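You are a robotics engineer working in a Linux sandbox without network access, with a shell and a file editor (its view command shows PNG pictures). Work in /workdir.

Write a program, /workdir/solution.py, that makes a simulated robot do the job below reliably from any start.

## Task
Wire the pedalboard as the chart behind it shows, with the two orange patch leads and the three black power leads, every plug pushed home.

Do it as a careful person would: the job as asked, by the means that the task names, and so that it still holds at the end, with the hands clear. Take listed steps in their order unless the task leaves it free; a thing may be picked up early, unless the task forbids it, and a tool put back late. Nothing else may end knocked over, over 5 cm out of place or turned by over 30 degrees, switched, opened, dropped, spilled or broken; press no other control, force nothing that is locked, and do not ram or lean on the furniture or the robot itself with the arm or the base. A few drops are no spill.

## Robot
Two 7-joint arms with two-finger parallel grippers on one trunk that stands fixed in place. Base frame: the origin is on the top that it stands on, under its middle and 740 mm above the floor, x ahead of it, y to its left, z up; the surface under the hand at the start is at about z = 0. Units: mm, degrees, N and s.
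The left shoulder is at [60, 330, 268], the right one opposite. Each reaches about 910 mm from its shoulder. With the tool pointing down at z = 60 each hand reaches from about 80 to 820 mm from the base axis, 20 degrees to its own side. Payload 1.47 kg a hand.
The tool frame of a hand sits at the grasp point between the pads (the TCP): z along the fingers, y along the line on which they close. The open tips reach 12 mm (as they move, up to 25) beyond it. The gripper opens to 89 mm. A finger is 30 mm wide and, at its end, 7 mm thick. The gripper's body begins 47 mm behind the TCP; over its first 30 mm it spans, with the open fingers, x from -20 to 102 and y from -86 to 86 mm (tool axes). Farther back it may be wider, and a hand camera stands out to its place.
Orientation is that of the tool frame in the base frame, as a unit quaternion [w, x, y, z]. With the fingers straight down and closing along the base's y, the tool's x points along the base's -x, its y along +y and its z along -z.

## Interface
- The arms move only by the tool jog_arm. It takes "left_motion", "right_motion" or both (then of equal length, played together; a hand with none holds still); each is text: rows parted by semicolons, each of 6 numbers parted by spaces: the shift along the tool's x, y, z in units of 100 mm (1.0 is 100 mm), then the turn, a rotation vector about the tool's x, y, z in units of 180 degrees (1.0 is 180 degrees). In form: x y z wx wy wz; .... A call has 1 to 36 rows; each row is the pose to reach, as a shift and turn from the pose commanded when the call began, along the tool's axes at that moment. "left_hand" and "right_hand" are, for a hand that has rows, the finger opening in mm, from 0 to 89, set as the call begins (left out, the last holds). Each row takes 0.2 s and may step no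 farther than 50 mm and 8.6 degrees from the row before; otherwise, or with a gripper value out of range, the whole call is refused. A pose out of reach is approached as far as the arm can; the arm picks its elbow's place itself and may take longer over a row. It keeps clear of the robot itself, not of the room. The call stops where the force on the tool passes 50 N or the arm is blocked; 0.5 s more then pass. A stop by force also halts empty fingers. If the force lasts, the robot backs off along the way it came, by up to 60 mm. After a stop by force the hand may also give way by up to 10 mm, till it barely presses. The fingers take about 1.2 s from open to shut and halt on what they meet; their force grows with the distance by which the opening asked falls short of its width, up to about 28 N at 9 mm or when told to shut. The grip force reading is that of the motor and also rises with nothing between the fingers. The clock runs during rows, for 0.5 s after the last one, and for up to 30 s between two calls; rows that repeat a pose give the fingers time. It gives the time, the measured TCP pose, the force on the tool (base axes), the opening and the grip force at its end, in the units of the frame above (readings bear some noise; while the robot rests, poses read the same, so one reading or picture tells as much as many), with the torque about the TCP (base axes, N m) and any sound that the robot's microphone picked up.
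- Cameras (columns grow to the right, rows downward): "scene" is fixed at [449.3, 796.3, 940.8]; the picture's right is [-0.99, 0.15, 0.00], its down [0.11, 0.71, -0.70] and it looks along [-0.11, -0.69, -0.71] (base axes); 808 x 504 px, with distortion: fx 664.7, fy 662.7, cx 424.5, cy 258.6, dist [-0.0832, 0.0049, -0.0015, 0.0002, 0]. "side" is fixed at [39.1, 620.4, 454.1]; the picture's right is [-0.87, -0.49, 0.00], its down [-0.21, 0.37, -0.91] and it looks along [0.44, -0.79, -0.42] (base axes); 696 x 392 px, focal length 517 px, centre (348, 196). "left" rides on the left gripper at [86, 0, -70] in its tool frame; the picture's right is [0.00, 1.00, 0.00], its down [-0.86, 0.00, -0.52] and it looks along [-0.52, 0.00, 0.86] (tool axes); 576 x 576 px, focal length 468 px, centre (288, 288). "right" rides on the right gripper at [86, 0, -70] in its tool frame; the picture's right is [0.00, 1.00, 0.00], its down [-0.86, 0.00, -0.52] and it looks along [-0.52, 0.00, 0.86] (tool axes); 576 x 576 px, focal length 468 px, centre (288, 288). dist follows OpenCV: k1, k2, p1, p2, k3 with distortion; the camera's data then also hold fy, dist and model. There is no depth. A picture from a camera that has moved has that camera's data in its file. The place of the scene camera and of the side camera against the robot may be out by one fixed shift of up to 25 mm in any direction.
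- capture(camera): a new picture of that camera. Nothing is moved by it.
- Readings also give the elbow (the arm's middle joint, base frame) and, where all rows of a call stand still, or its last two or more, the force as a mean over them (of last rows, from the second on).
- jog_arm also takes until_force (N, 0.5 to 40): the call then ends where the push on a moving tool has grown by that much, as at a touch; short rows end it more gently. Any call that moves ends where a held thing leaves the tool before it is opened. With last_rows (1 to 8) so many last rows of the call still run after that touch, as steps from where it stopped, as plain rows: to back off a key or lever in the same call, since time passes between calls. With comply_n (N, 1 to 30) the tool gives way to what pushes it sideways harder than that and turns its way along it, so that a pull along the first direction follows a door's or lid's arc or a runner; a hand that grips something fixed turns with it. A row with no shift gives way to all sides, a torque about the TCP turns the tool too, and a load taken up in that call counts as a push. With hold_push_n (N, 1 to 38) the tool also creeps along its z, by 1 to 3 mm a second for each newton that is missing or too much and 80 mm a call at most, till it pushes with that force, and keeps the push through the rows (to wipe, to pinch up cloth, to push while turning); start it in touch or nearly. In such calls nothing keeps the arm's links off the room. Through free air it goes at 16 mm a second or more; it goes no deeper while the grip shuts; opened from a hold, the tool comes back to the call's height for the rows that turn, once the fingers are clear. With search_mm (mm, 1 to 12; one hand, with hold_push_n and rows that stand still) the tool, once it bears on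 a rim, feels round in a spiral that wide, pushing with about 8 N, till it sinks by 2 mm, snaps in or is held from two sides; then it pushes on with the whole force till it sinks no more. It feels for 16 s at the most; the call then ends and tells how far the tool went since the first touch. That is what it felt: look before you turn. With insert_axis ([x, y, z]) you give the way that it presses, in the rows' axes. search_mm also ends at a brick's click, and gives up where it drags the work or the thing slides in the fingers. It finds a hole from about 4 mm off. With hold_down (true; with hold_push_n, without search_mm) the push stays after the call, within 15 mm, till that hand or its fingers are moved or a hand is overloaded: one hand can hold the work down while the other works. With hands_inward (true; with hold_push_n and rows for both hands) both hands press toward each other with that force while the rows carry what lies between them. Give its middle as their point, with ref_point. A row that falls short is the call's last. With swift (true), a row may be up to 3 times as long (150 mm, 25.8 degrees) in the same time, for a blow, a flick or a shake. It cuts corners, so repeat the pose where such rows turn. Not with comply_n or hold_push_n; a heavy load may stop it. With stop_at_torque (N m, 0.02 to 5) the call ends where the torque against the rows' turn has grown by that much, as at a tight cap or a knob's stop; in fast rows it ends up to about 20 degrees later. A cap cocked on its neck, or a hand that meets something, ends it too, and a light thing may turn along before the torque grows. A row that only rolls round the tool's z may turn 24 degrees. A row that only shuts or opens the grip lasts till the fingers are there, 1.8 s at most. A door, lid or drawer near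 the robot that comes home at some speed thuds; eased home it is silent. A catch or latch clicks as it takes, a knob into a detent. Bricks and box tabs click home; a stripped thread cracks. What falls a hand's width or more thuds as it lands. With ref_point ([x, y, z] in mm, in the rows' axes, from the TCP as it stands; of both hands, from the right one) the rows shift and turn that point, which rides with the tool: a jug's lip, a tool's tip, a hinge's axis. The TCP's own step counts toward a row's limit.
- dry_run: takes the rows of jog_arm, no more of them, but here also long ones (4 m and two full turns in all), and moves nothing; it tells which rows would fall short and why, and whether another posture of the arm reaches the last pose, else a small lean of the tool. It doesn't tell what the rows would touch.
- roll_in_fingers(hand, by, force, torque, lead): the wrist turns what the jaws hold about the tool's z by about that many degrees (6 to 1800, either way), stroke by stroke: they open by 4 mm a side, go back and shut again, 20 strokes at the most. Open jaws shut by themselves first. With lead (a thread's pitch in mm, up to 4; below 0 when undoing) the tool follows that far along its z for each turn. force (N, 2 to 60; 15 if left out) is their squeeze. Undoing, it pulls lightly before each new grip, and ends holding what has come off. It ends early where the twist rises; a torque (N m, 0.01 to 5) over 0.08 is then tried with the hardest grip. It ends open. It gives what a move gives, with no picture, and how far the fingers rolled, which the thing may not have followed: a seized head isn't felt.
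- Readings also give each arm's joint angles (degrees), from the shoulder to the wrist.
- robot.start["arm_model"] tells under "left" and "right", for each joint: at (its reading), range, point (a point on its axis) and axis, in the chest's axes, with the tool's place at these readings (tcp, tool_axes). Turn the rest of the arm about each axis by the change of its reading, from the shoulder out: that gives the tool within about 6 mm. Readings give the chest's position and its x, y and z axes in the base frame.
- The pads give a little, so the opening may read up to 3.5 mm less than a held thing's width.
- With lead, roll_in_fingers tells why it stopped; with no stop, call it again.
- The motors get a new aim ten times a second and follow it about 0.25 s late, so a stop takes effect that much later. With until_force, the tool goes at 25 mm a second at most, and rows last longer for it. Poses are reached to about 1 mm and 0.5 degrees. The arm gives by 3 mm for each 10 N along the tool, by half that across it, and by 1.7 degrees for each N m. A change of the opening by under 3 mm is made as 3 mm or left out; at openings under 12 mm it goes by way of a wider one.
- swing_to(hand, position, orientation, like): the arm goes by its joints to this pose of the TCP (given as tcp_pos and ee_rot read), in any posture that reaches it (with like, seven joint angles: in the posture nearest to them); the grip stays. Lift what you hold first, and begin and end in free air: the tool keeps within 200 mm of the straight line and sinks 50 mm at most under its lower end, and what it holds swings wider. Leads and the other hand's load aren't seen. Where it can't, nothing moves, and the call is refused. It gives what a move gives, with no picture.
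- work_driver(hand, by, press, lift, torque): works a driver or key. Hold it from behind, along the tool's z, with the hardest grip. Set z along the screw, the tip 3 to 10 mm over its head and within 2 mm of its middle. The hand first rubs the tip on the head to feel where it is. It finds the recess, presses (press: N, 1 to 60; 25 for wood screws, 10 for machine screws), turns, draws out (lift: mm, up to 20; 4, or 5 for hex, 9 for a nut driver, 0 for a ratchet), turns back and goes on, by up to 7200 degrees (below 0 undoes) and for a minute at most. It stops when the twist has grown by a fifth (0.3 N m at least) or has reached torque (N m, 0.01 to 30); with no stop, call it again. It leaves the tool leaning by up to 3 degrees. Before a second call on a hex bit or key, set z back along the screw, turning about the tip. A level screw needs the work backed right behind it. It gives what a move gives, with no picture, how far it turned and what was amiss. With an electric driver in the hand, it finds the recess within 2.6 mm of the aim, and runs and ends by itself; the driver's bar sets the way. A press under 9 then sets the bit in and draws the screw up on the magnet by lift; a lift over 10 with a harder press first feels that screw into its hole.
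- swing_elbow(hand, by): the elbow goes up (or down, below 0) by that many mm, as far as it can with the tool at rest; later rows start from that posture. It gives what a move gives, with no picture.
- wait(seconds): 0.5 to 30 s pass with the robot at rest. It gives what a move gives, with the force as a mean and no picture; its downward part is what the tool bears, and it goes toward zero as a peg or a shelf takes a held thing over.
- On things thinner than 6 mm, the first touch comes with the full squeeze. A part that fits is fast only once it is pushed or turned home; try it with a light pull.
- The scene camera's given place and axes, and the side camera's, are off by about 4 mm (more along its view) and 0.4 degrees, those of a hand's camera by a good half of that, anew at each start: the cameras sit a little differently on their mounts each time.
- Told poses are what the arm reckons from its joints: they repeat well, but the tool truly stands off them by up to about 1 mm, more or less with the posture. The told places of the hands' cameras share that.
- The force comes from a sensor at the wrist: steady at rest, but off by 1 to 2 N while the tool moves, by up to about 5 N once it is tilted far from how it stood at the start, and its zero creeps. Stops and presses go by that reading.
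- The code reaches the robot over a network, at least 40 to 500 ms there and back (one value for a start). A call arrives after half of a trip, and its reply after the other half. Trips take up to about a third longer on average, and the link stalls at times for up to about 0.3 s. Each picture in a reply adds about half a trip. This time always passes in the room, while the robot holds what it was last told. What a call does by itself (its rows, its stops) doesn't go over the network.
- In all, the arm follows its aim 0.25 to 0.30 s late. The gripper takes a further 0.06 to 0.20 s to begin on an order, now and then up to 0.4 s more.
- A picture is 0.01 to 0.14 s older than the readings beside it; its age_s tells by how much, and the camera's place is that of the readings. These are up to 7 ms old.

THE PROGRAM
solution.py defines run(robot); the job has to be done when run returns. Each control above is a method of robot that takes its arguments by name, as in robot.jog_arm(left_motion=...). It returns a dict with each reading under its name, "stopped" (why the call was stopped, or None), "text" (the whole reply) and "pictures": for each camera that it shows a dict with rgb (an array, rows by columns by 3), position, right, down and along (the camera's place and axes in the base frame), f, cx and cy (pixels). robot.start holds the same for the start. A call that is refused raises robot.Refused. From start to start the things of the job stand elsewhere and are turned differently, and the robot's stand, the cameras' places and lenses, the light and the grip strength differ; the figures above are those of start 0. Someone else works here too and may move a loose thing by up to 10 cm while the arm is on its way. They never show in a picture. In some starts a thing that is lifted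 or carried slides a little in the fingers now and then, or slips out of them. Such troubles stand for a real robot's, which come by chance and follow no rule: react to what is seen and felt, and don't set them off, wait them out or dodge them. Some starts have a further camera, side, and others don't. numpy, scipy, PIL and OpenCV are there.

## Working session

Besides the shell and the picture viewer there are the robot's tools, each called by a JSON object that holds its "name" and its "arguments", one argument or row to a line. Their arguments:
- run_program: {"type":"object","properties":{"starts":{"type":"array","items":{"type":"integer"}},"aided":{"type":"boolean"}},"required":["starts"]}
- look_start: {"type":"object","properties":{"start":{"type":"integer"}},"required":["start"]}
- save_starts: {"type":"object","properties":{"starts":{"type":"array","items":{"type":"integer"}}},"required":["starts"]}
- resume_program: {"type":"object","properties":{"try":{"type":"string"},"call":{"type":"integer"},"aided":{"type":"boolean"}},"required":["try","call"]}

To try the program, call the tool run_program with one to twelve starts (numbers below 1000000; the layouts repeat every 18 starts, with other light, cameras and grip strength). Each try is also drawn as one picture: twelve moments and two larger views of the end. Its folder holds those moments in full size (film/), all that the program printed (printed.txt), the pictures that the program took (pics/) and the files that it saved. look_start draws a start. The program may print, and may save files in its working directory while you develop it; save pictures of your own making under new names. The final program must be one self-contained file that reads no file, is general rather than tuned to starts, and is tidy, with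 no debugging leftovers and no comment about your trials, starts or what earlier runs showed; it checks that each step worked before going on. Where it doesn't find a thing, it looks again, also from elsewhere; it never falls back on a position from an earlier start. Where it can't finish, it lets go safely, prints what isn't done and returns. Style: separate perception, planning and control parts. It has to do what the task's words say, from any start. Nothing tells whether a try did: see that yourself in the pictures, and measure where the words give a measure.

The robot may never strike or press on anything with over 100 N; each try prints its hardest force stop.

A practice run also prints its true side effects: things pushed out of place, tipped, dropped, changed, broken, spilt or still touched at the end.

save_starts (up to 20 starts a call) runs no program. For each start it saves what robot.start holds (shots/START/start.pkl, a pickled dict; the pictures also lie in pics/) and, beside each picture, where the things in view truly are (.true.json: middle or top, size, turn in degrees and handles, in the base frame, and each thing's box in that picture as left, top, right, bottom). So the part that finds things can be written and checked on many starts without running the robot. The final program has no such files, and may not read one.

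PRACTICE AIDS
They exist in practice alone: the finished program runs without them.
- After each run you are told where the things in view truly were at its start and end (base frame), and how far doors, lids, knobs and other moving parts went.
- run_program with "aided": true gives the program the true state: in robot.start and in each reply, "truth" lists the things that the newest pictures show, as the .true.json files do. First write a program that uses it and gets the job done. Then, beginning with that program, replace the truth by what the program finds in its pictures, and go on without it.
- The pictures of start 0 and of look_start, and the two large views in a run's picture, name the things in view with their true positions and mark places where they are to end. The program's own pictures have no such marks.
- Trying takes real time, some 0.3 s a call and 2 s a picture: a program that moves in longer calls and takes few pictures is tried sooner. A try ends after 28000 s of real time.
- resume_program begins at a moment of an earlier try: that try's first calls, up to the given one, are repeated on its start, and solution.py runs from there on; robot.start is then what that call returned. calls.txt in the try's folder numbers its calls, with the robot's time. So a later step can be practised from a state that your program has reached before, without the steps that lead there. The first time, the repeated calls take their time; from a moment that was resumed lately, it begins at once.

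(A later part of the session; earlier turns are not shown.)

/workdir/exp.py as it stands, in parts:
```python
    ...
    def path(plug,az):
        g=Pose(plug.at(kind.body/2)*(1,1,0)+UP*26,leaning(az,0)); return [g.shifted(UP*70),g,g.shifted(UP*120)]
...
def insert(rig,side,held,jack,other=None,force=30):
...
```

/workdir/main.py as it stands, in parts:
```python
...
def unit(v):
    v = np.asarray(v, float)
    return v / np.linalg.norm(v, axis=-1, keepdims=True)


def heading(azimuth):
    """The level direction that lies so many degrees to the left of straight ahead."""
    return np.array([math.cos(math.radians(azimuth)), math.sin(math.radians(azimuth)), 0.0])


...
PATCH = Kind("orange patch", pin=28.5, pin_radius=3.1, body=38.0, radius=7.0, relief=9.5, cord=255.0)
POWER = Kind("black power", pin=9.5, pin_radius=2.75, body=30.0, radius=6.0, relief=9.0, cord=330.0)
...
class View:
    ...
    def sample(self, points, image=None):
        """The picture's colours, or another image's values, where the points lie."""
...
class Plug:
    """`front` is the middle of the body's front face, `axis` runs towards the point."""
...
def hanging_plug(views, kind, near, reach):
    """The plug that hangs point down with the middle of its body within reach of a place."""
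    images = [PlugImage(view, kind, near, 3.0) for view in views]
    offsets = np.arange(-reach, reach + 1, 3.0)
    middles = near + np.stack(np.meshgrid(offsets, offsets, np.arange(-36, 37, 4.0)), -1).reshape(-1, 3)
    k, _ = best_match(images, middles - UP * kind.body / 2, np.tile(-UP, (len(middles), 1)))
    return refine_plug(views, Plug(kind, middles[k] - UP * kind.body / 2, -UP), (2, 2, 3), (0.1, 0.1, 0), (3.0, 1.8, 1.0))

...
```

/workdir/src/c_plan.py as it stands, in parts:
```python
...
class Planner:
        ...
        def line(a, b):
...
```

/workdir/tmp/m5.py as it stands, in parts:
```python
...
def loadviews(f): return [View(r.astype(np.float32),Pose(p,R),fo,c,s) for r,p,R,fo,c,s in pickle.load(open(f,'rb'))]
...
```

```bash
cd /workdir && ls runs/0{07,08,10,11,12}*/*.pkl && cat > tmp/v1.py <<'E'
import sys; sys.path.insert(0,'/workdir'); sys.path.insert(0,'/workdir/tmp')
from m5 import *
def strip(v,plug,w=16,s=8,a0=-75,a1=35):
    sight=unit(plug.front-v.camera.p); ac=unit(np.cross(plug.axis,sight))
    A,B=np.meshgrid(np.arange(a0,a1,1/s),np.arange(-w,w,1/s))
    im=v.sample(plug.front+A[...,None]*plug.axis+B[...,None]*ac)
    im=np.clip(255*(im/255)**0.6,0,255).astype(np.uint8)[:,:,::-1].copy()
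    for a in range(a0,a1,5):
        x=int((a-a0)*s); cv2.line(im,(x,0),(x,14 if a%10==0 else 7),(0,255,0),1)
    k=plug.kind
    for a,r in ((0,k.radius),(-k.body,k.radius),(k.pin,1),(-k.body-k.relief,3)):
        for sg in(-1,1): cv2.circle(im,(int((a-a0)*s),int((w+sg*r)*s)),2,(255,255,0),-1)
    return im
if __name__=='__main__':
    ims=[]
    for f,k,p,az in (('008_start2/close14',PATCH,(401.1,-393.7,7),154.3),('011_start2/close12',POWER,(191.7,213.1,6),146.8)):
        v=loadviews(f'runs/{f}.pkl')[0]; ims.append(strip(v,Plug(k,np.array(p),heading(az))))
    V=loadviews('runs/011_start2/hang84.pkl' if False else sorted(__import__('glob').glob('runs/011_start2/hang*.pkl'))[-1]); T=loadviews(sorted(__import__('glob').glob('runs/011_start2/took*.pkl'))[-1])
    p=hanging_plug(V[:3],POWER,np.array([270,0,230.]),45); ims+=[strip(v,p) for v in V[:3]+T]
    cv2.imwrite('tmp/a.png',np.vstack(ims))
E
python3 tmp/v1.py
```

```text
runs/007_start2/close26.pkl
runs/007_start2/hang47.pkl
runs/007_start2/hang69.pkl
runs/007_start2/held31.pkl
runs/007_start2/table.pkl
runs/007_start2/took55.pkl
runs/007_start2/took77.pkl
runs/008_start2/both64.pkl
runs/008_start2/close13.pkl
runs/008_start2/hang33.pkl
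runs/008_start2/hang56.pkl
runs/008_start2/held17.pkl
runs/008_start2/in92.pkl
runs/008_start2/over72.pkl
runs/008_start2/took40.pkl
runs/008_start2/took62.pkl
runs/010_start2/table.pkl
runs/011_start2/close12.pkl
runs/011_start2/hang47.pkl
runs/011_start2/hang83.pkl
runs/011_start2/held16.pkl
runs/011_start2/took55.pkl
runs/011_start2/took93.pkl
runs/012_start2/both0.pkl
runs/012_start2/both1.pkl
runs/012_start2/in109.pkl
runs/012_start2/in125.pkl
runs/012_start2/over104.pkl
runs/012_start2/over121.pklTraceback (most recent call last):
  File "/workdir/tmp/v1.py", line 17, in <module>
    v=loadviews(f'runs/{f}.pkl')[0]; ims.append(strip(v,Plug(k,np.array(p),heading(az))))
      ~~~~~~~~~^^^^^^^^^^^^^^^^^
  File "/workdir/tmp/m5.py", line 4, in loadviews
    def loadviews(f): return [View(r.astype(np.float32),Pose(p,R),fo,c,s) for r,p,R,fo,c,s in pickle.load(open(f,'rb'))]
                                                                                                          ~~~~^^^^^^^^
FileNotFoundError: [Errno 2] No such file or directory: 'runs/008_start2/close14.pkl'
```

View /workdir/tmp/a.png

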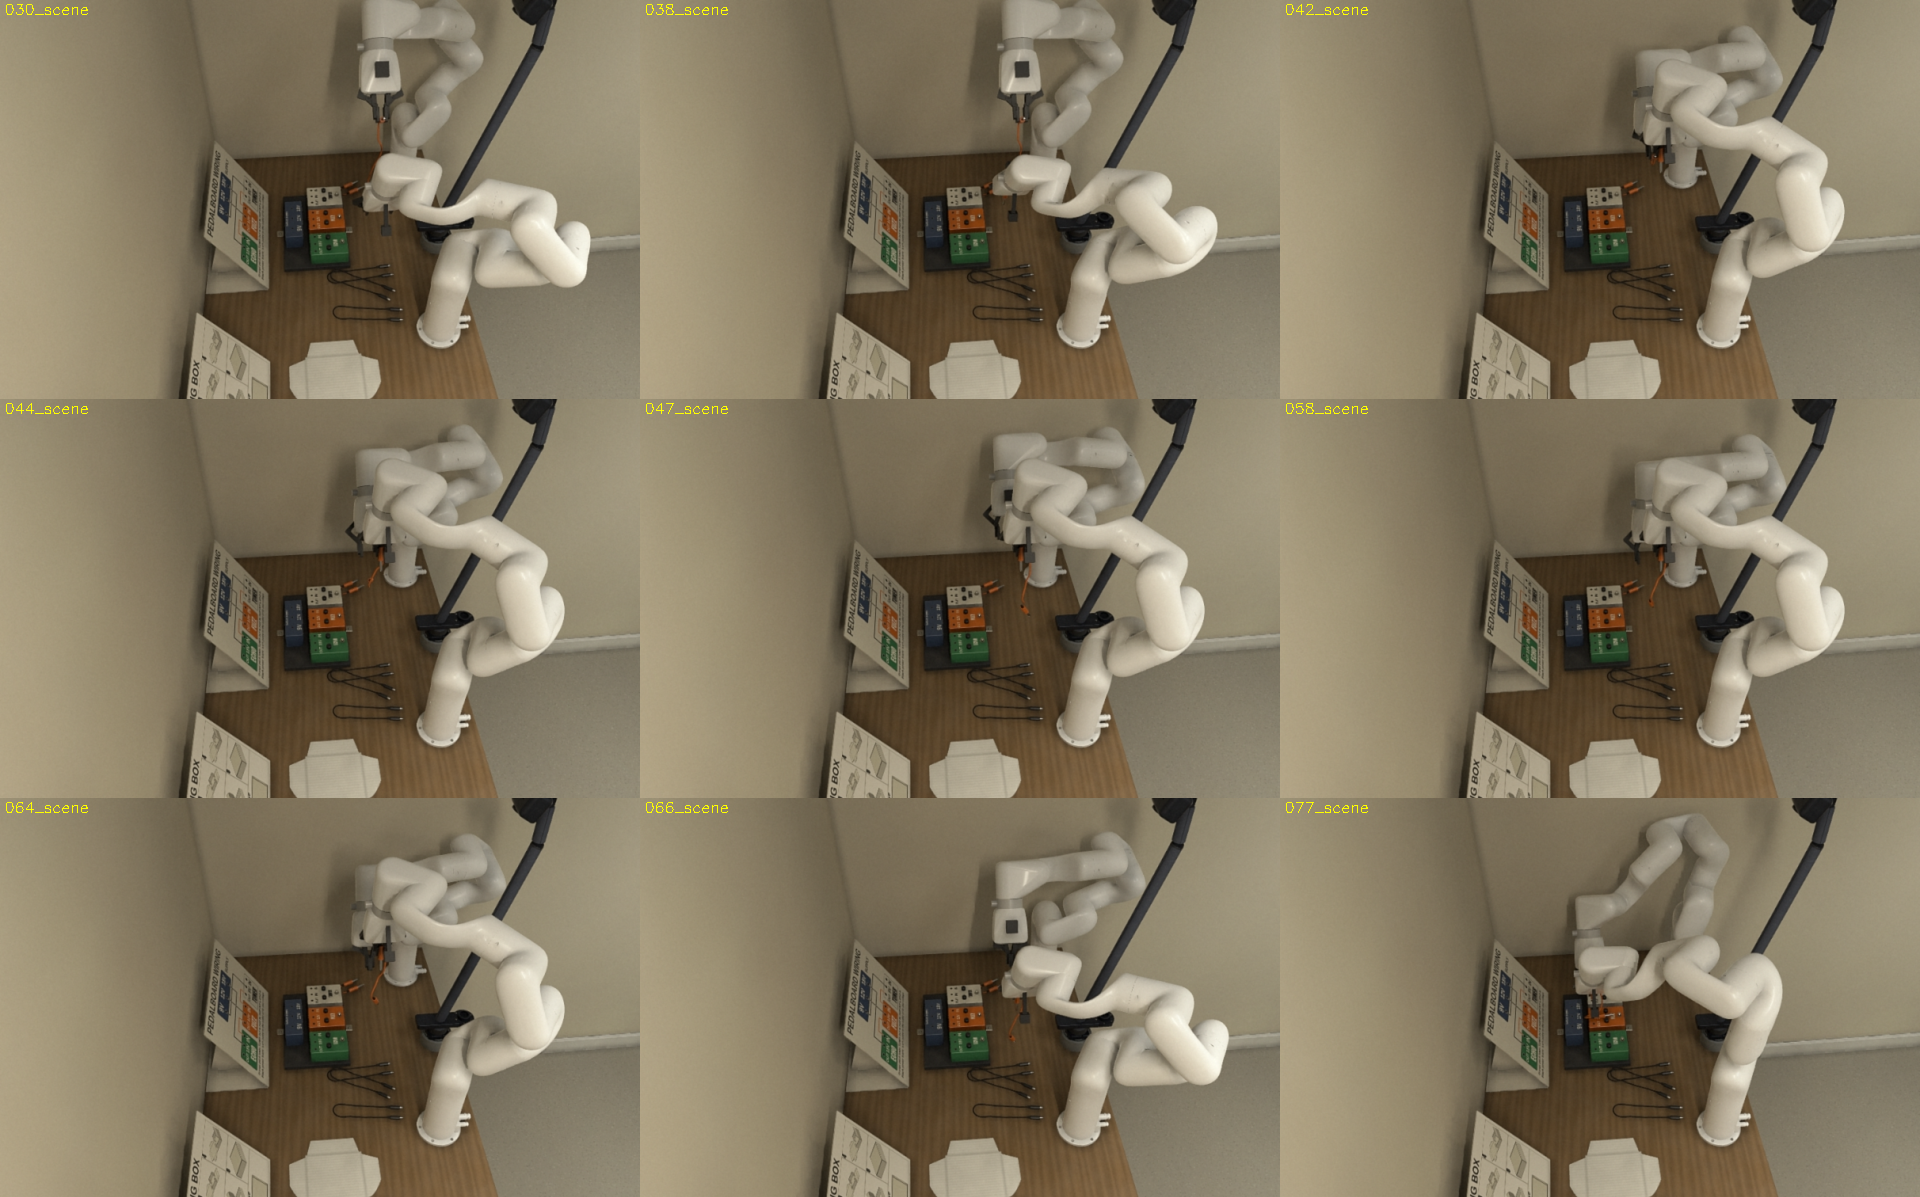

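```bash
cd /workdir && ls && wc -l src/*.py && cat build.sh && cat src/a_base.py src/b_facts.py
```

```text
__pycache__
build.sh
crop.py
devlib.py
exp.py
fake.py
layouts.py
main.py
mont.py
pics
runs
shots
solution.py
src
start0
tmp
  101 src/a_base.py
   60 src/b_facts.py
  163 src/bb_see.py
  157 src/bb_see2.py
  392 src/c_plan.py
   87 src/cc_poses.py
  116 src/d_control.py
  354 src/e_job.py
 1430 total
cd /workdir/src; cat a_base.py b_facts.py bb_see.py bb_see2.py c_plan.py cc_poses.py d_control.py e_job.py > ../main.py
"""Wires a pedalboard with two patch leads and three power leads.

The plugs lie flat but go in from above. So each lead is lifted by one plug, which lets the other
plug hang point down; the free hand takes that one upright, the hands change roles, and with an
upright plug in each hand the lead is carried to the board and pushed home plug by plug.

Parts: facts about the things, geometry, perception, planning, control, and the job itself.
Units are mm, degrees and N; places are in the base frame unless said otherwise.
"""
import itertools
import math
from dataclasses import dataclass

import cv2
import numpy as np
from scipy import ndimage
from scipy.optimize import least_squares
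from scipy.spatial import KDTree
from scipy.spatial.transform import Rotation

# ======================================================================================
# Geometry
# ======================================================================================

UP = np.array([0.0, 0.0, 1.0])


def unit(v):
    v = np.asarray(v, float)
    return v / np.linalg.norm(v, axis=-1, keepdims=True)


def heading(azimuth):
    """The level direction that lies so many degrees to the left of straight ahead."""
    return np.array([math.cos(math.radians(azimuth)), math.sin(math.radians(azimuth)), 0.0])


def azimuth_of(v):
    return math.degrees(math.atan2(v[1], v[0]))


def angle_between(a, b):
    return math.degrees(math.acos(np.clip(unit(a) @ unit(b), -1, 1)))


def turn(axis, degrees):
    return Rotation.from_rotvec(unit(axis) * math.radians(degrees)).as_matrix()


def turn_onto(a, b):
    """The least turn that takes direction a to direction b."""
    return Rotation.align_vectors([unit(b)], [unit(a)])[0].as_matrix()


@dataclass
class Pose:
    p: np.ndarray
    R: np.ndarray

    def out(self, local):
        return np.asarray(local, float) @ self.R.T + self.p

    def into(self, point):
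        return (np.asarray(point, float) - self.p) @ self.R

    def shifted(self, by):
        return Pose(self.p + by, self.R)

    def towards(self, other, share):
        spin = Rotation.from_matrix(other.R @ self.R.T).as_rotvec()
        return Pose(self.p + share * (other.p - self.p), Rotation.from_rotvec(share * spin).as_matrix() @ self.R)

    def gap(self, other):
        """How far another pose is away: (mm, degrees)."""
        return (float(np.linalg.norm(other.p - self.p)),
                math.degrees(Rotation.from_matrix(other.R @ self.R.T).magnitude()))

    @staticmethod
    def placing(local, point, R):
        """The pose of orientation R that has its own point `local` at `point`."""
        return Pose(np.asarray(point, float) - R @ np.asarray(local, float), R)


def leaning(azimuth, lean):
    """Tool axes with the fingers down and leaning towards an azimuth, the camera on the side behind."""
    h = heading(azimuth)
    s, c = math.sin(math.radians(lean)), math.cos(math.radians(lean))
    z, x = h * s - UP * c, -h * c - UP * s
    return np.column_stack([x, np.cross(z, x), z])



CAMERA_IN_TOOL = np.array([86.0, 0.0, -70.0])


def viewpoint(target, azimuth, lean, distance, off_axis=20.0):
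    """A tool pose whose camera has the target in view, so many degrees off the line of the fingers."""
    R = leaning(azimuth, lean)
    sight = R @ (-math.sin(math.radians(off_axis)), 0, math.cos(math.radians(off_axis)))
    return Pose.placing(CAMERA_IN_TOOL, np.asarray(target, float) - distance * sight, R)

# ======================================================================================
# Facts about the things
# ======================================================================================

@dataclass(frozen=True)
class Kind:
    """A kind of lead. From its point a plug has a pin, a body and a strain relief."""
    name: str
    pin: float
    pin_radius: float
    body: float
    radius: float
    relief: float
    cord: float

    @property
    def length(self):
        return self.pin + self.body + self.relief


PATCH = Kind("orange patch", pin=28.5, pin_radius=3.1, body=38.0, radius=7.0, relief=9.5, cord=255.0)
POWER = Kind("black power", pin=9.5, pin_radius=2.75, body=30.0, radius=6.0, relief=9.0, cord=330.0)

# The board's frame lies in the middle jack of the middle pedal: x towards the chart, y to the left.
JACKS = {
    "TUNER IN": (0, -138, 0), "TUNER 9V": (0, -108, 0), "TUNER OUT": (0, -78, 0),
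    "FUZZ IN": (0, -30, 0), "FUZZ 12V": (0, 0, 0), "FUZZ OUT": (0, 30, 0),
    "ECHO IN": (0, 78, 0), "ECHO 18V": (0, 108, 0), "ECHO OUT": (0, 138, 0),
    "supply 18V": (69, -45, 10), "supply 12V": (69, 0, 10), "supply 9V": (69, 45, 10),
}


@dataclass(frozen=True)
class Link:
    """A connection of the chart: each hand's jack, the hand that plugs in first, and the azimuth
    on the board towards which the slack is laid so that it covers no jack that is still needed."""
    kind: Kind
    left: str
    right: str
    first: str
    slack: float

    def jack(self, side):
        return self.left if side == "left" else self.right


# In this order no tall plug ever stands on the side that a hand leans in from.
CHART = [
    Link(PATCH, left="FUZZ IN", right="TUNER OUT", first="right", slack=155),
    Link(POWER, left="FUZZ 12V", right="supply 12V", first="right", slack=190),
    Link(PATCH, left="ECHO IN", right="FUZZ OUT", first="right", slack=160),
    Link(POWER, left="supply 9V", right="TUNER 9V", first="left", slack=225),
    Link(POWER, left="ECHO 18V", right="supply 18V", first="right", slack=125),
]

JACK_POINTS = np.array(list(JACKS.values()), float)
JACK_HEIGHT = 64.3
BOARD_BOXES = [((-118, -162, -65), (110, 162, -50)), ((-102, -153, -65), (14, 153, 0)),
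               ((36, -76, -65), (92, 76, 10)), ((-96, -140, -65), (-33, 140, 17))]
```

```bash
cd /workdir && cat src/bb_see.py
```

```text
# ======================================================================================
# Perception
# ======================================================================================

class View:
    """A hand camera's picture. The camera's axes are the picture's right, its down and the line of sight."""

    def __init__(self, rgb, camera, focal, centre, side):
        self.rgb, self.camera, self.focal, self.centre, self.side = rgb, camera, focal, centre, side

    @staticmethod
    def of(picture, side):
        axes = Rotation.from_matrix(np.column_stack([picture["right"], picture["down"], picture["along"]]))
        camera = Pose(np.array(picture["position"], float), axes.as_matrix())
        centre = np.array([picture["cx"], picture["cy"]]) - 0.5
        return View(np.asarray(picture["rgb"], np.float32), camera, picture["f"], centre, side)

    def corrected(self, mount):
        """This view with the camera shifted (mm) and turned (degrees) in its own axes."""
        camera = Pose(self.camera.out(mount[:3]), self.camera.R @ Rotation.from_rotvec(mount[3:], degrees=True).as_matrix())
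        return View(self.rgb, camera, self.focal, self.centre, self.side)

    def pixels(self, points):
        local = self.camera.into(points)
        return self.centre + self.focal * local[..., :2] / np.maximum(local[..., 2:], 1e-3)

    def shows(self, points, border=2):
        pixels = self.pixels(points)
        return ((pixels >= border) & (pixels <= np.array(self.rgb.shape[1::-1]) - 1 - border)).all(-1)

    def clear_of_fingers(self, points):
        """Whether the points lie in a part of the picture that the hand's wide open fingers leave free."""
        across, down = np.moveaxis((self.pixels(points) - self.centre) / self.focal, -1, 0)
        return (down < 0.1) | (np.abs(across) < 0.33)

    def sample(self, points, image=None):
        """The picture's colours, or another image's values, where the points lie."""
        image = self.rgb if image is None else image
        pixels = np.clip(self.pixels(points), -1e4, 1e4).astype(np.float32)
        flat = pixels.reshape(-1, 2)
        rows = np.resize(flat, (math.ceil(len(flat) / 1000), 1000, 2))
        values = cv2.remap(image, rows, None, cv2.INTER_LINEAR, borderMode=cv2.BORDER_REPLICATE)
        return values.reshape(-1, *image.shape[2:])[:len(flat)].reshape(pixels.shape[:-1] + image.shape[2:])


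def level_grid(x_range, y_range, z, pitch):
    x, y = np.meshgrid(np.arange(*x_range, pitch), np.arange(*y_range, pitch), indexing="ij")
    return np.stack([x, y, np.full_like(x, z, dtype=float)], -1)


def brightness(rgb):
    return np.log(rgb.mean(-1) + 8)


# ---- The board

def board_frame(x, y, z, yaw):
    return Pose(np.array([x, y, z], float), turn(UP, yaw))


def jack_spots(view):
    """Places at the height of the jacks where the picture shows a dark dot of a jack's size."""
    grid = level_grid((80, 700), (-560, 400), JACK_HEIGHT, 0.8)
    light = ndimage.gaussian_filter(view.sample(grid).max(-1), 0.8)
    light = np.log(light + 8)
    angles = np.radians(np.arange(0, 360, 30))
    rim = np.array([ndimage.shift(light, (5.3 * math.cos(a), 5.3 * math.sin(a)), order=1, mode="nearest") for a in angles])
    contrast = (np.sort(rim, 0)[1] - ndimage.gaussian_filter(light, 1.2)) * view.shows(grid, 8)
    peaks = (contrast == ndimage.maximum_filter(contrast, 11)) & (contrast > 0.12)
    return grid[peaks][np.argsort(-contrast[peaks])[:250]]


def has_pedal_colours(views, board):
    """Whether the pedals and the supply, as far as they show, have the colours that the chart gives them."""
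    tests = [((-62, -108), lambda r, g, b: b > 0.6 * r and r < 1.5 * g and g > 50),
             ((-62, 0), lambda r, g, b: r > 1.45 * g and g > b),
             ((-62, 108), lambda r, g, b: g > 1.05 * r and g > b),
             ((65, 0), lambda r, g, b: b > 0.95 * r and b > 0.95 * g)]
    votes = []
    for (x, y), test in tests:
        patch = board.out(level_grid((x - 15, x + 15), (y - 38, y + 38), 0, 4).reshape(-1, 3))
        seen = [test(*np.median(view.sample(patch), 0)) for view in views if view.shows(patch).mean() > 0.9]
        if seen:
            votes.append(any(seen))
    return len(votes) >= 2 and all(votes)


def find_board(views):
    """The board's rough pose from the pattern of its jacks, or None."""
    spots = np.vstack([jack_spots(view) for view in views])[:, :2]
    if len(spots) < 6:
        return None
    tree = KDTree(spots)
    options = []
    for yaw in np.arange(-30, 30.1, 1.5):
        pattern = (JACK_POINTS @ turn(UP, yaw).T)[:, :2]
        origins = (spots[:, None] - pattern).reshape(-1, 2)
        misses = tree.query(origins[:, None] + pattern, distance_upper_bound=5)[0]
        votes = np.maximum(0, 1 - (misses / 5) ** 2).sum(1)
        options += [(votes[k], *origins[k], yaw) for k in np.argsort(-votes)[:6]]
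    for votes, x, y, yaw in sorted(options, reverse=True)[:40]:
        board = board_frame(x, y, JACK_HEIGHT, yaw)
        if votes >= 6 and has_pedal_colours(views, board):
            return board
    return None


def jack_centre(view, near, reach):
    """The middle of an empty jack within reach of a place, from the edge of its dark hole; or None."""
    if not view.shows(near, 14):
        return None
    angles = np.radians(np.arange(0, 360, 15))
    spokes = np.stack([np.cos(angles), np.sin(angles), 0 * angles], -1)
    light = ndimage.gaussian_filter(view.rgb.max(-1), 0.6)
    trials = near + level_grid((-reach, reach + 0.1), (-reach, reach + 0.1), 0, 0.5).reshape(-1, 1, 3)
    step = np.log(view.sample(trials + 4.1 * spokes, light) + 8) - np.log(view.sample(trials + 2.2 * spokes, light) + 8)
    score = np.percentile(step, 25, axis=1) + step.mean(1)
    if np.percentile(step[np.argmax(score)], 25) < 0.12:
        return None
    centre = trials[np.argmax(score), 0]
    radii = np.arange(1.8, 4.6, 0.1)
    for _ in range(2):
        profile = view.sample(centre + radii[:, None, None] * spokes, light)
        half = (profile[:4].mean(0) + profile[-12:].max(0)) / 2
        edge = radii[0] + 0.1 * (np.cumsum(profile > half, 0) == 0).sum(0)
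        shift = np.linalg.lstsq(np.column_stack([spokes[:, :2], np.ones(len(edge))]), edge, rcond=None)[0]
        centre = centre + (shift[0], shift[1], 0)
    return centre if np.std(edge - spokes[:, :2] @ shift[:2]) < 0.35 else None


def calibrate(views, board):
    """Fits the board's pose, and how each hand camera sits on its mount, to the jacks in the views.

    Returns the board, the mounts, and for each side the number of views that took part.
    """
    def unpack(values):
        return board_frame(*values[:4]), {"left": values[4:10], "right": values[10:16]}

    values = np.concatenate([board.p, [azimuth_of(board.R[:, 0])], np.zeros(12)])
    for reach in (8, 3):
        board, mounts = unpack(values)
        sightings = []
        for view in views:
            fitted = view.corrected(mounts[view.side])
            found = [(local, jack_centre(fitted, board.out(local), reach)) for local in JACK_POINTS]
            found = [(local, fitted.pixels(centre)) for local, centre in found if centre is not None]
            if len(found) >= 4:
                sightings.append((view, *map(np.array, zip(*found))))

        def misses(values):
            board, mounts = unpack(values)
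            sags = values[16:].reshape(-1, 6)
            rows = [[(values[2] - JACK_HEIGHT) / 0.7], values[4:16] / np.tile([2, 2, 4, 0.25, 0.25, 0.25], 2),
                    (sags / [0.4, 0.4, 0.4, 0.06, 0.06, 0.06]).ravel()]
            for (view, local, pixels), sag in zip(sightings, sags):
                rows.append((view.corrected(mounts[view.side] + sag).pixels(board.out(local)) - pixels).ravel() / 0.15)
            return np.concatenate(rows)

        values = np.concatenate([values[:16], np.zeros(6 * len(sightings))])
        values = least_squares(misses, values, loss="soft_l1", f_scale=2, max_nfev=40).x
    used = {side: sum(view.side == side for view, _, _ in sightings) for side in SIDES}
    return (*unpack(values), used)
```

```bash
cd /workdir && cat src/bb_see2.py
```

```text
# ---- The wall

def find_wall(views, board):
    """The y at which the table's top ends to the right of the board, or as far as it is seen to go on."""
    grid = level_grid((board.p[0] - 260, board.p[0] + 60), (board.p[1] - 620, board.p[1] - 190), 0, 2.0)
    ys, warmth = grid[0, :, 1], []
    for view in views:
        colour = np.log(view.sample(grid) + 8)
        seen = view.shows(grid) & view.clear_of_fingers(grid)
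        warmth.append(np.ma.array(colour[..., 0] - colour[..., 2], mask=~seen))
    steps = np.ma.concatenate([rows[:, 10:] - rows[:, :-10] for rows in warmth])
    profile = np.where(steps.count(0) >= 40, np.ma.median(steps, 0).filled(0), np.nan)
    if np.isnan(profile).all():
        return None
    profile = ndimage.uniform_filter1d(np.nan_to_num(profile), 7) + 0 * profile
    if np.nanmax(profile) > 0.12:
        return ys[np.nanargmax(profile) + 5]
    return ys[np.argmax(np.isfinite(profile)) + 5]


# ---- Plugs

@dataclass
class Plug:
    """`front` is the middle of the body's front face, `axis` runs towards the point."""
    kind: Kind
    front: np.ndarray
    axis: np.ndarray
    score: float = 0.0

    def at(self, behind):
        """The place on the axis that lies so far behind the body's front face."""
        return self.front - behind * self.axis

    @property
    def point(self):
        return self.at(-self.kind.pin)

    def seen_from(self, pose):
        return Plug(self.kind, pose.into(self.front), self.axis @ pose.R, self.score)

    def carried_by(self, pose):
        return Plug(self.kind, pose.out(self.front), pose.R @ self.axis, self.score)


def plug_outline(kind):
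    """Bits of a plug's outline, by part: rows of (along, across, bulge, normal across, normal along)."""
    def flanks(stations, radius):
        return [(along, sign * radius, 0, sign, 0) for along in stations for sign in (-1, 1)]

    radius = 0.94 * kind.radius
    ring = radius - 1.6
    bulge = math.sqrt(radius ** 2 - ring ** 2)
    rear = -kind.body
    parts = {
        "left": flanks(np.linspace(rear + 3, -3, 6), radius)[0::2],
        "right": flanks(np.linspace(rear + 3, -3, 6), radius)[1::2],
        "front": [(0, across, bulge, 0, 1) for across in (-ring, ring)],
        "rear": [(rear, across, -bulge, 0, -1) for across in (-ring, ring)],
        "relief": flanks((rear - 0.55 * kind.relief, rear - 0.85 * kind.relief), 3.2),
        "cord": flanks((rear - kind.relief - 4, rear - kind.relief - 9), 2.1),
        "pin": flanks(np.linspace(4, kind.pin - 3, 3), kind.pin_radius) + [(kind.pin, 0, 0, 0, 1)],
        "neck": [(0, across, kind.pin_radius, 0, 1) for across in (-0.8, 0.8)],
    }
    return {name: np.array(rows, float) for name, rows in parts.items()}


class PlugImage:
    """A view prepared for matching one kind of plug, blurred to `grain` mm at the distance of a place."""

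    def __init__(self, view, kind, place, grain):
        self.view, self.kind, self.grain = view, kind, grain
        blur = max(0.7, 0.75 * grain * view.focal / np.linalg.norm(place - view.camera.p))
        colour = np.log(cv2.GaussianBlur(view.rgb, (0, 0), 0.6) + 10)
        dark = -colour.max(-1) / 0.75
        body = np.clip((colour[..., 0] - colour[..., 1] - 0.25) / 0.35, -0.2, 1.2) if kind is PATCH else dark
        warm = (colour[..., 0] - colour[..., 2]) / 0.5
        self.image = cv2.GaussianBlur(np.dstack([body, dark, warm]), (0, 0), blur)
        outline = plug_outline(kind)
        self.rows = np.vstack(list(outline.values()))
        self.part_of = np.repeat(list(outline), [len(rows) for rows in outline.values()])

    def parts(self, fronts, axes):
        """How well each part of the outline shows, from about -1 to 1, for many poses at once."""
        sight = unit(fronts - self.view.camera.p)
        across = unit(np.cross(axes, sight))
        along = np.cross(sight, across)
        slant = np.abs((axes * sight).sum(-1))
        s, t, bulge, normal_t, normal_s = self.rows.T[:, :, None]
        points = fronts[:, None] + s * axes[:, None] + t * across[:, None] + bulge * (slant[:, None] * along)[:, None]
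        normals = self.grain * (normal_t * across[:, None] + normal_s * along[:, None])
        step = self.view.sample(points - normals, self.image) - self.view.sample(points + normals, self.image)
        step *= (self.view.shows(points) & (slant < 0.93)[:, None])[..., None]
        body, dark, warm = np.moveaxis(step, -1, 0)
        edges = {"relief": dark, "pin": np.hypot(dark, warm) - 0.1}
        return {name: np.tanh(1.3 * edges.get(name, body)[:, self.part_of == name]).mean(1)
                for name in dict.fromkeys(self.part_of)}

    def match(self, fronts, axes):
        part = self.parts(fronts, axes)
        flanks = np.minimum(part["left"], part["right"]) + (part["left"] + part["right"]) / 2
        return (0.22 * flanks + 0.14 * part["front"] + 0.1 * part["rear"] + 0.08 * part["neck"]
                + 0.08 * part["relief"] + 0.06 * part["cord"] + 0.1 * part["pin"])


def best_match(images, fronts, axes):
    """The index and the score of the pose that fits all the images best."""
    scores = np.concatenate([np.mean([image.match(fronts[k:k + 4000], axes[k:k + 4000]) for image in images], 0)
                             for k in range(0, len(fronts), 4000)])
    return int(np.argmax(scores)), float(scores.max())


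def refine_plug(views, plug, shift, lean, grains=(2.0, 1.1)):
    """Fits a plug to the views. `shift` (mm) and `lean` give the spread of the search along each base axis."""
    random = np.random.default_rng(0)
    middle, axis, half = plug.at(plug.kind.body / 2), plug.axis, plug.kind.body / 2
    spread = 1.0
    for grain in grains:
        images = [PlugImage(view, plug.kind, middle, grain) for view in views]
        for _ in range(6):
            noise = random.normal(0, spread, (2, 250, 3))
            noise[:, 0] = 0
            middles, axes = middle + noise[0] * shift, unit(axis + noise[1] * lean)
            k, score = best_match(images, middles + half * axes, axes)
            middle, axis, spread = middles[k], axes[k], spread * 0.76
    return Plug(plug.kind, middle + half * axis, axis, score)


def lying_plugs(view, kind, x_range, y_range):
    """The plugs of a kind that lie flat within a region of the table, the surest first."""
    grid = level_grid(x_range, y_range, kind.radius, 2.5)
    image = PlugImage(view, kind, grid.mean((0, 1)), 2.5)
    body = view.sample(grid, image.image)[..., 0]
    ridge = ndimage.uniform_filter(body, 3) - ndimage.grey_opening(body, size=(11, 11))
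    middles = grid[view.shows(grid, 5) & (ridge > 0.3) & (ridge > ndimage.maximum_filter(ridge, 3) - 0.15)]
    if not len(middles):
        return []
    axes = np.array([heading(azimuth) for azimuth in range(0, 360, 10)])
    scores = np.array([image.match(middles + axis * kind.body / 2, np.tile(axis, (len(middles), 1))) for axis in axes])
    plugs = []
    while scores.max() > 0.25 and len(plugs) < 10:
        a, k = np.unravel_index(np.argmax(scores), scores.shape)
        rough = Plug(kind, middles[k] + axes[a] * kind.body / 2, axes[a])
        plugs.append(refine_plug([view], rough, (1.5, 1.5, 0), (0.08, 0.08, 0)))
        scores[:, rod_distance(middles, rough.front, rough.at(kind.body)) < 9] = 0
    return sorted(plugs, key=lambda plug: -plug.score)


def hanging_plug(views, kind, near, reach):
    """The plug that hangs point down with the middle of its body within reach of a place."""
    images = [PlugImage(view, kind, near, 3.0) for view in views]
    offsets = np.arange(-reach, reach + 1, 3.0)
    middles = near + np.stack(np.meshgrid(offsets, offsets, np.arange(-36, 37, 4.0)), -1).reshape(-1, 3)
    k, _ = best_match(images, middles - UP * kind.body / 2, np.tile(-UP, (len(middles), 1)))
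    return refine_plug(views, Plug(kind, middles[k] - UP * kind.body / 2, -UP), (2, 2, 3), (0.1, 0.1, 0), (3.0, 1.8, 1.0))
```

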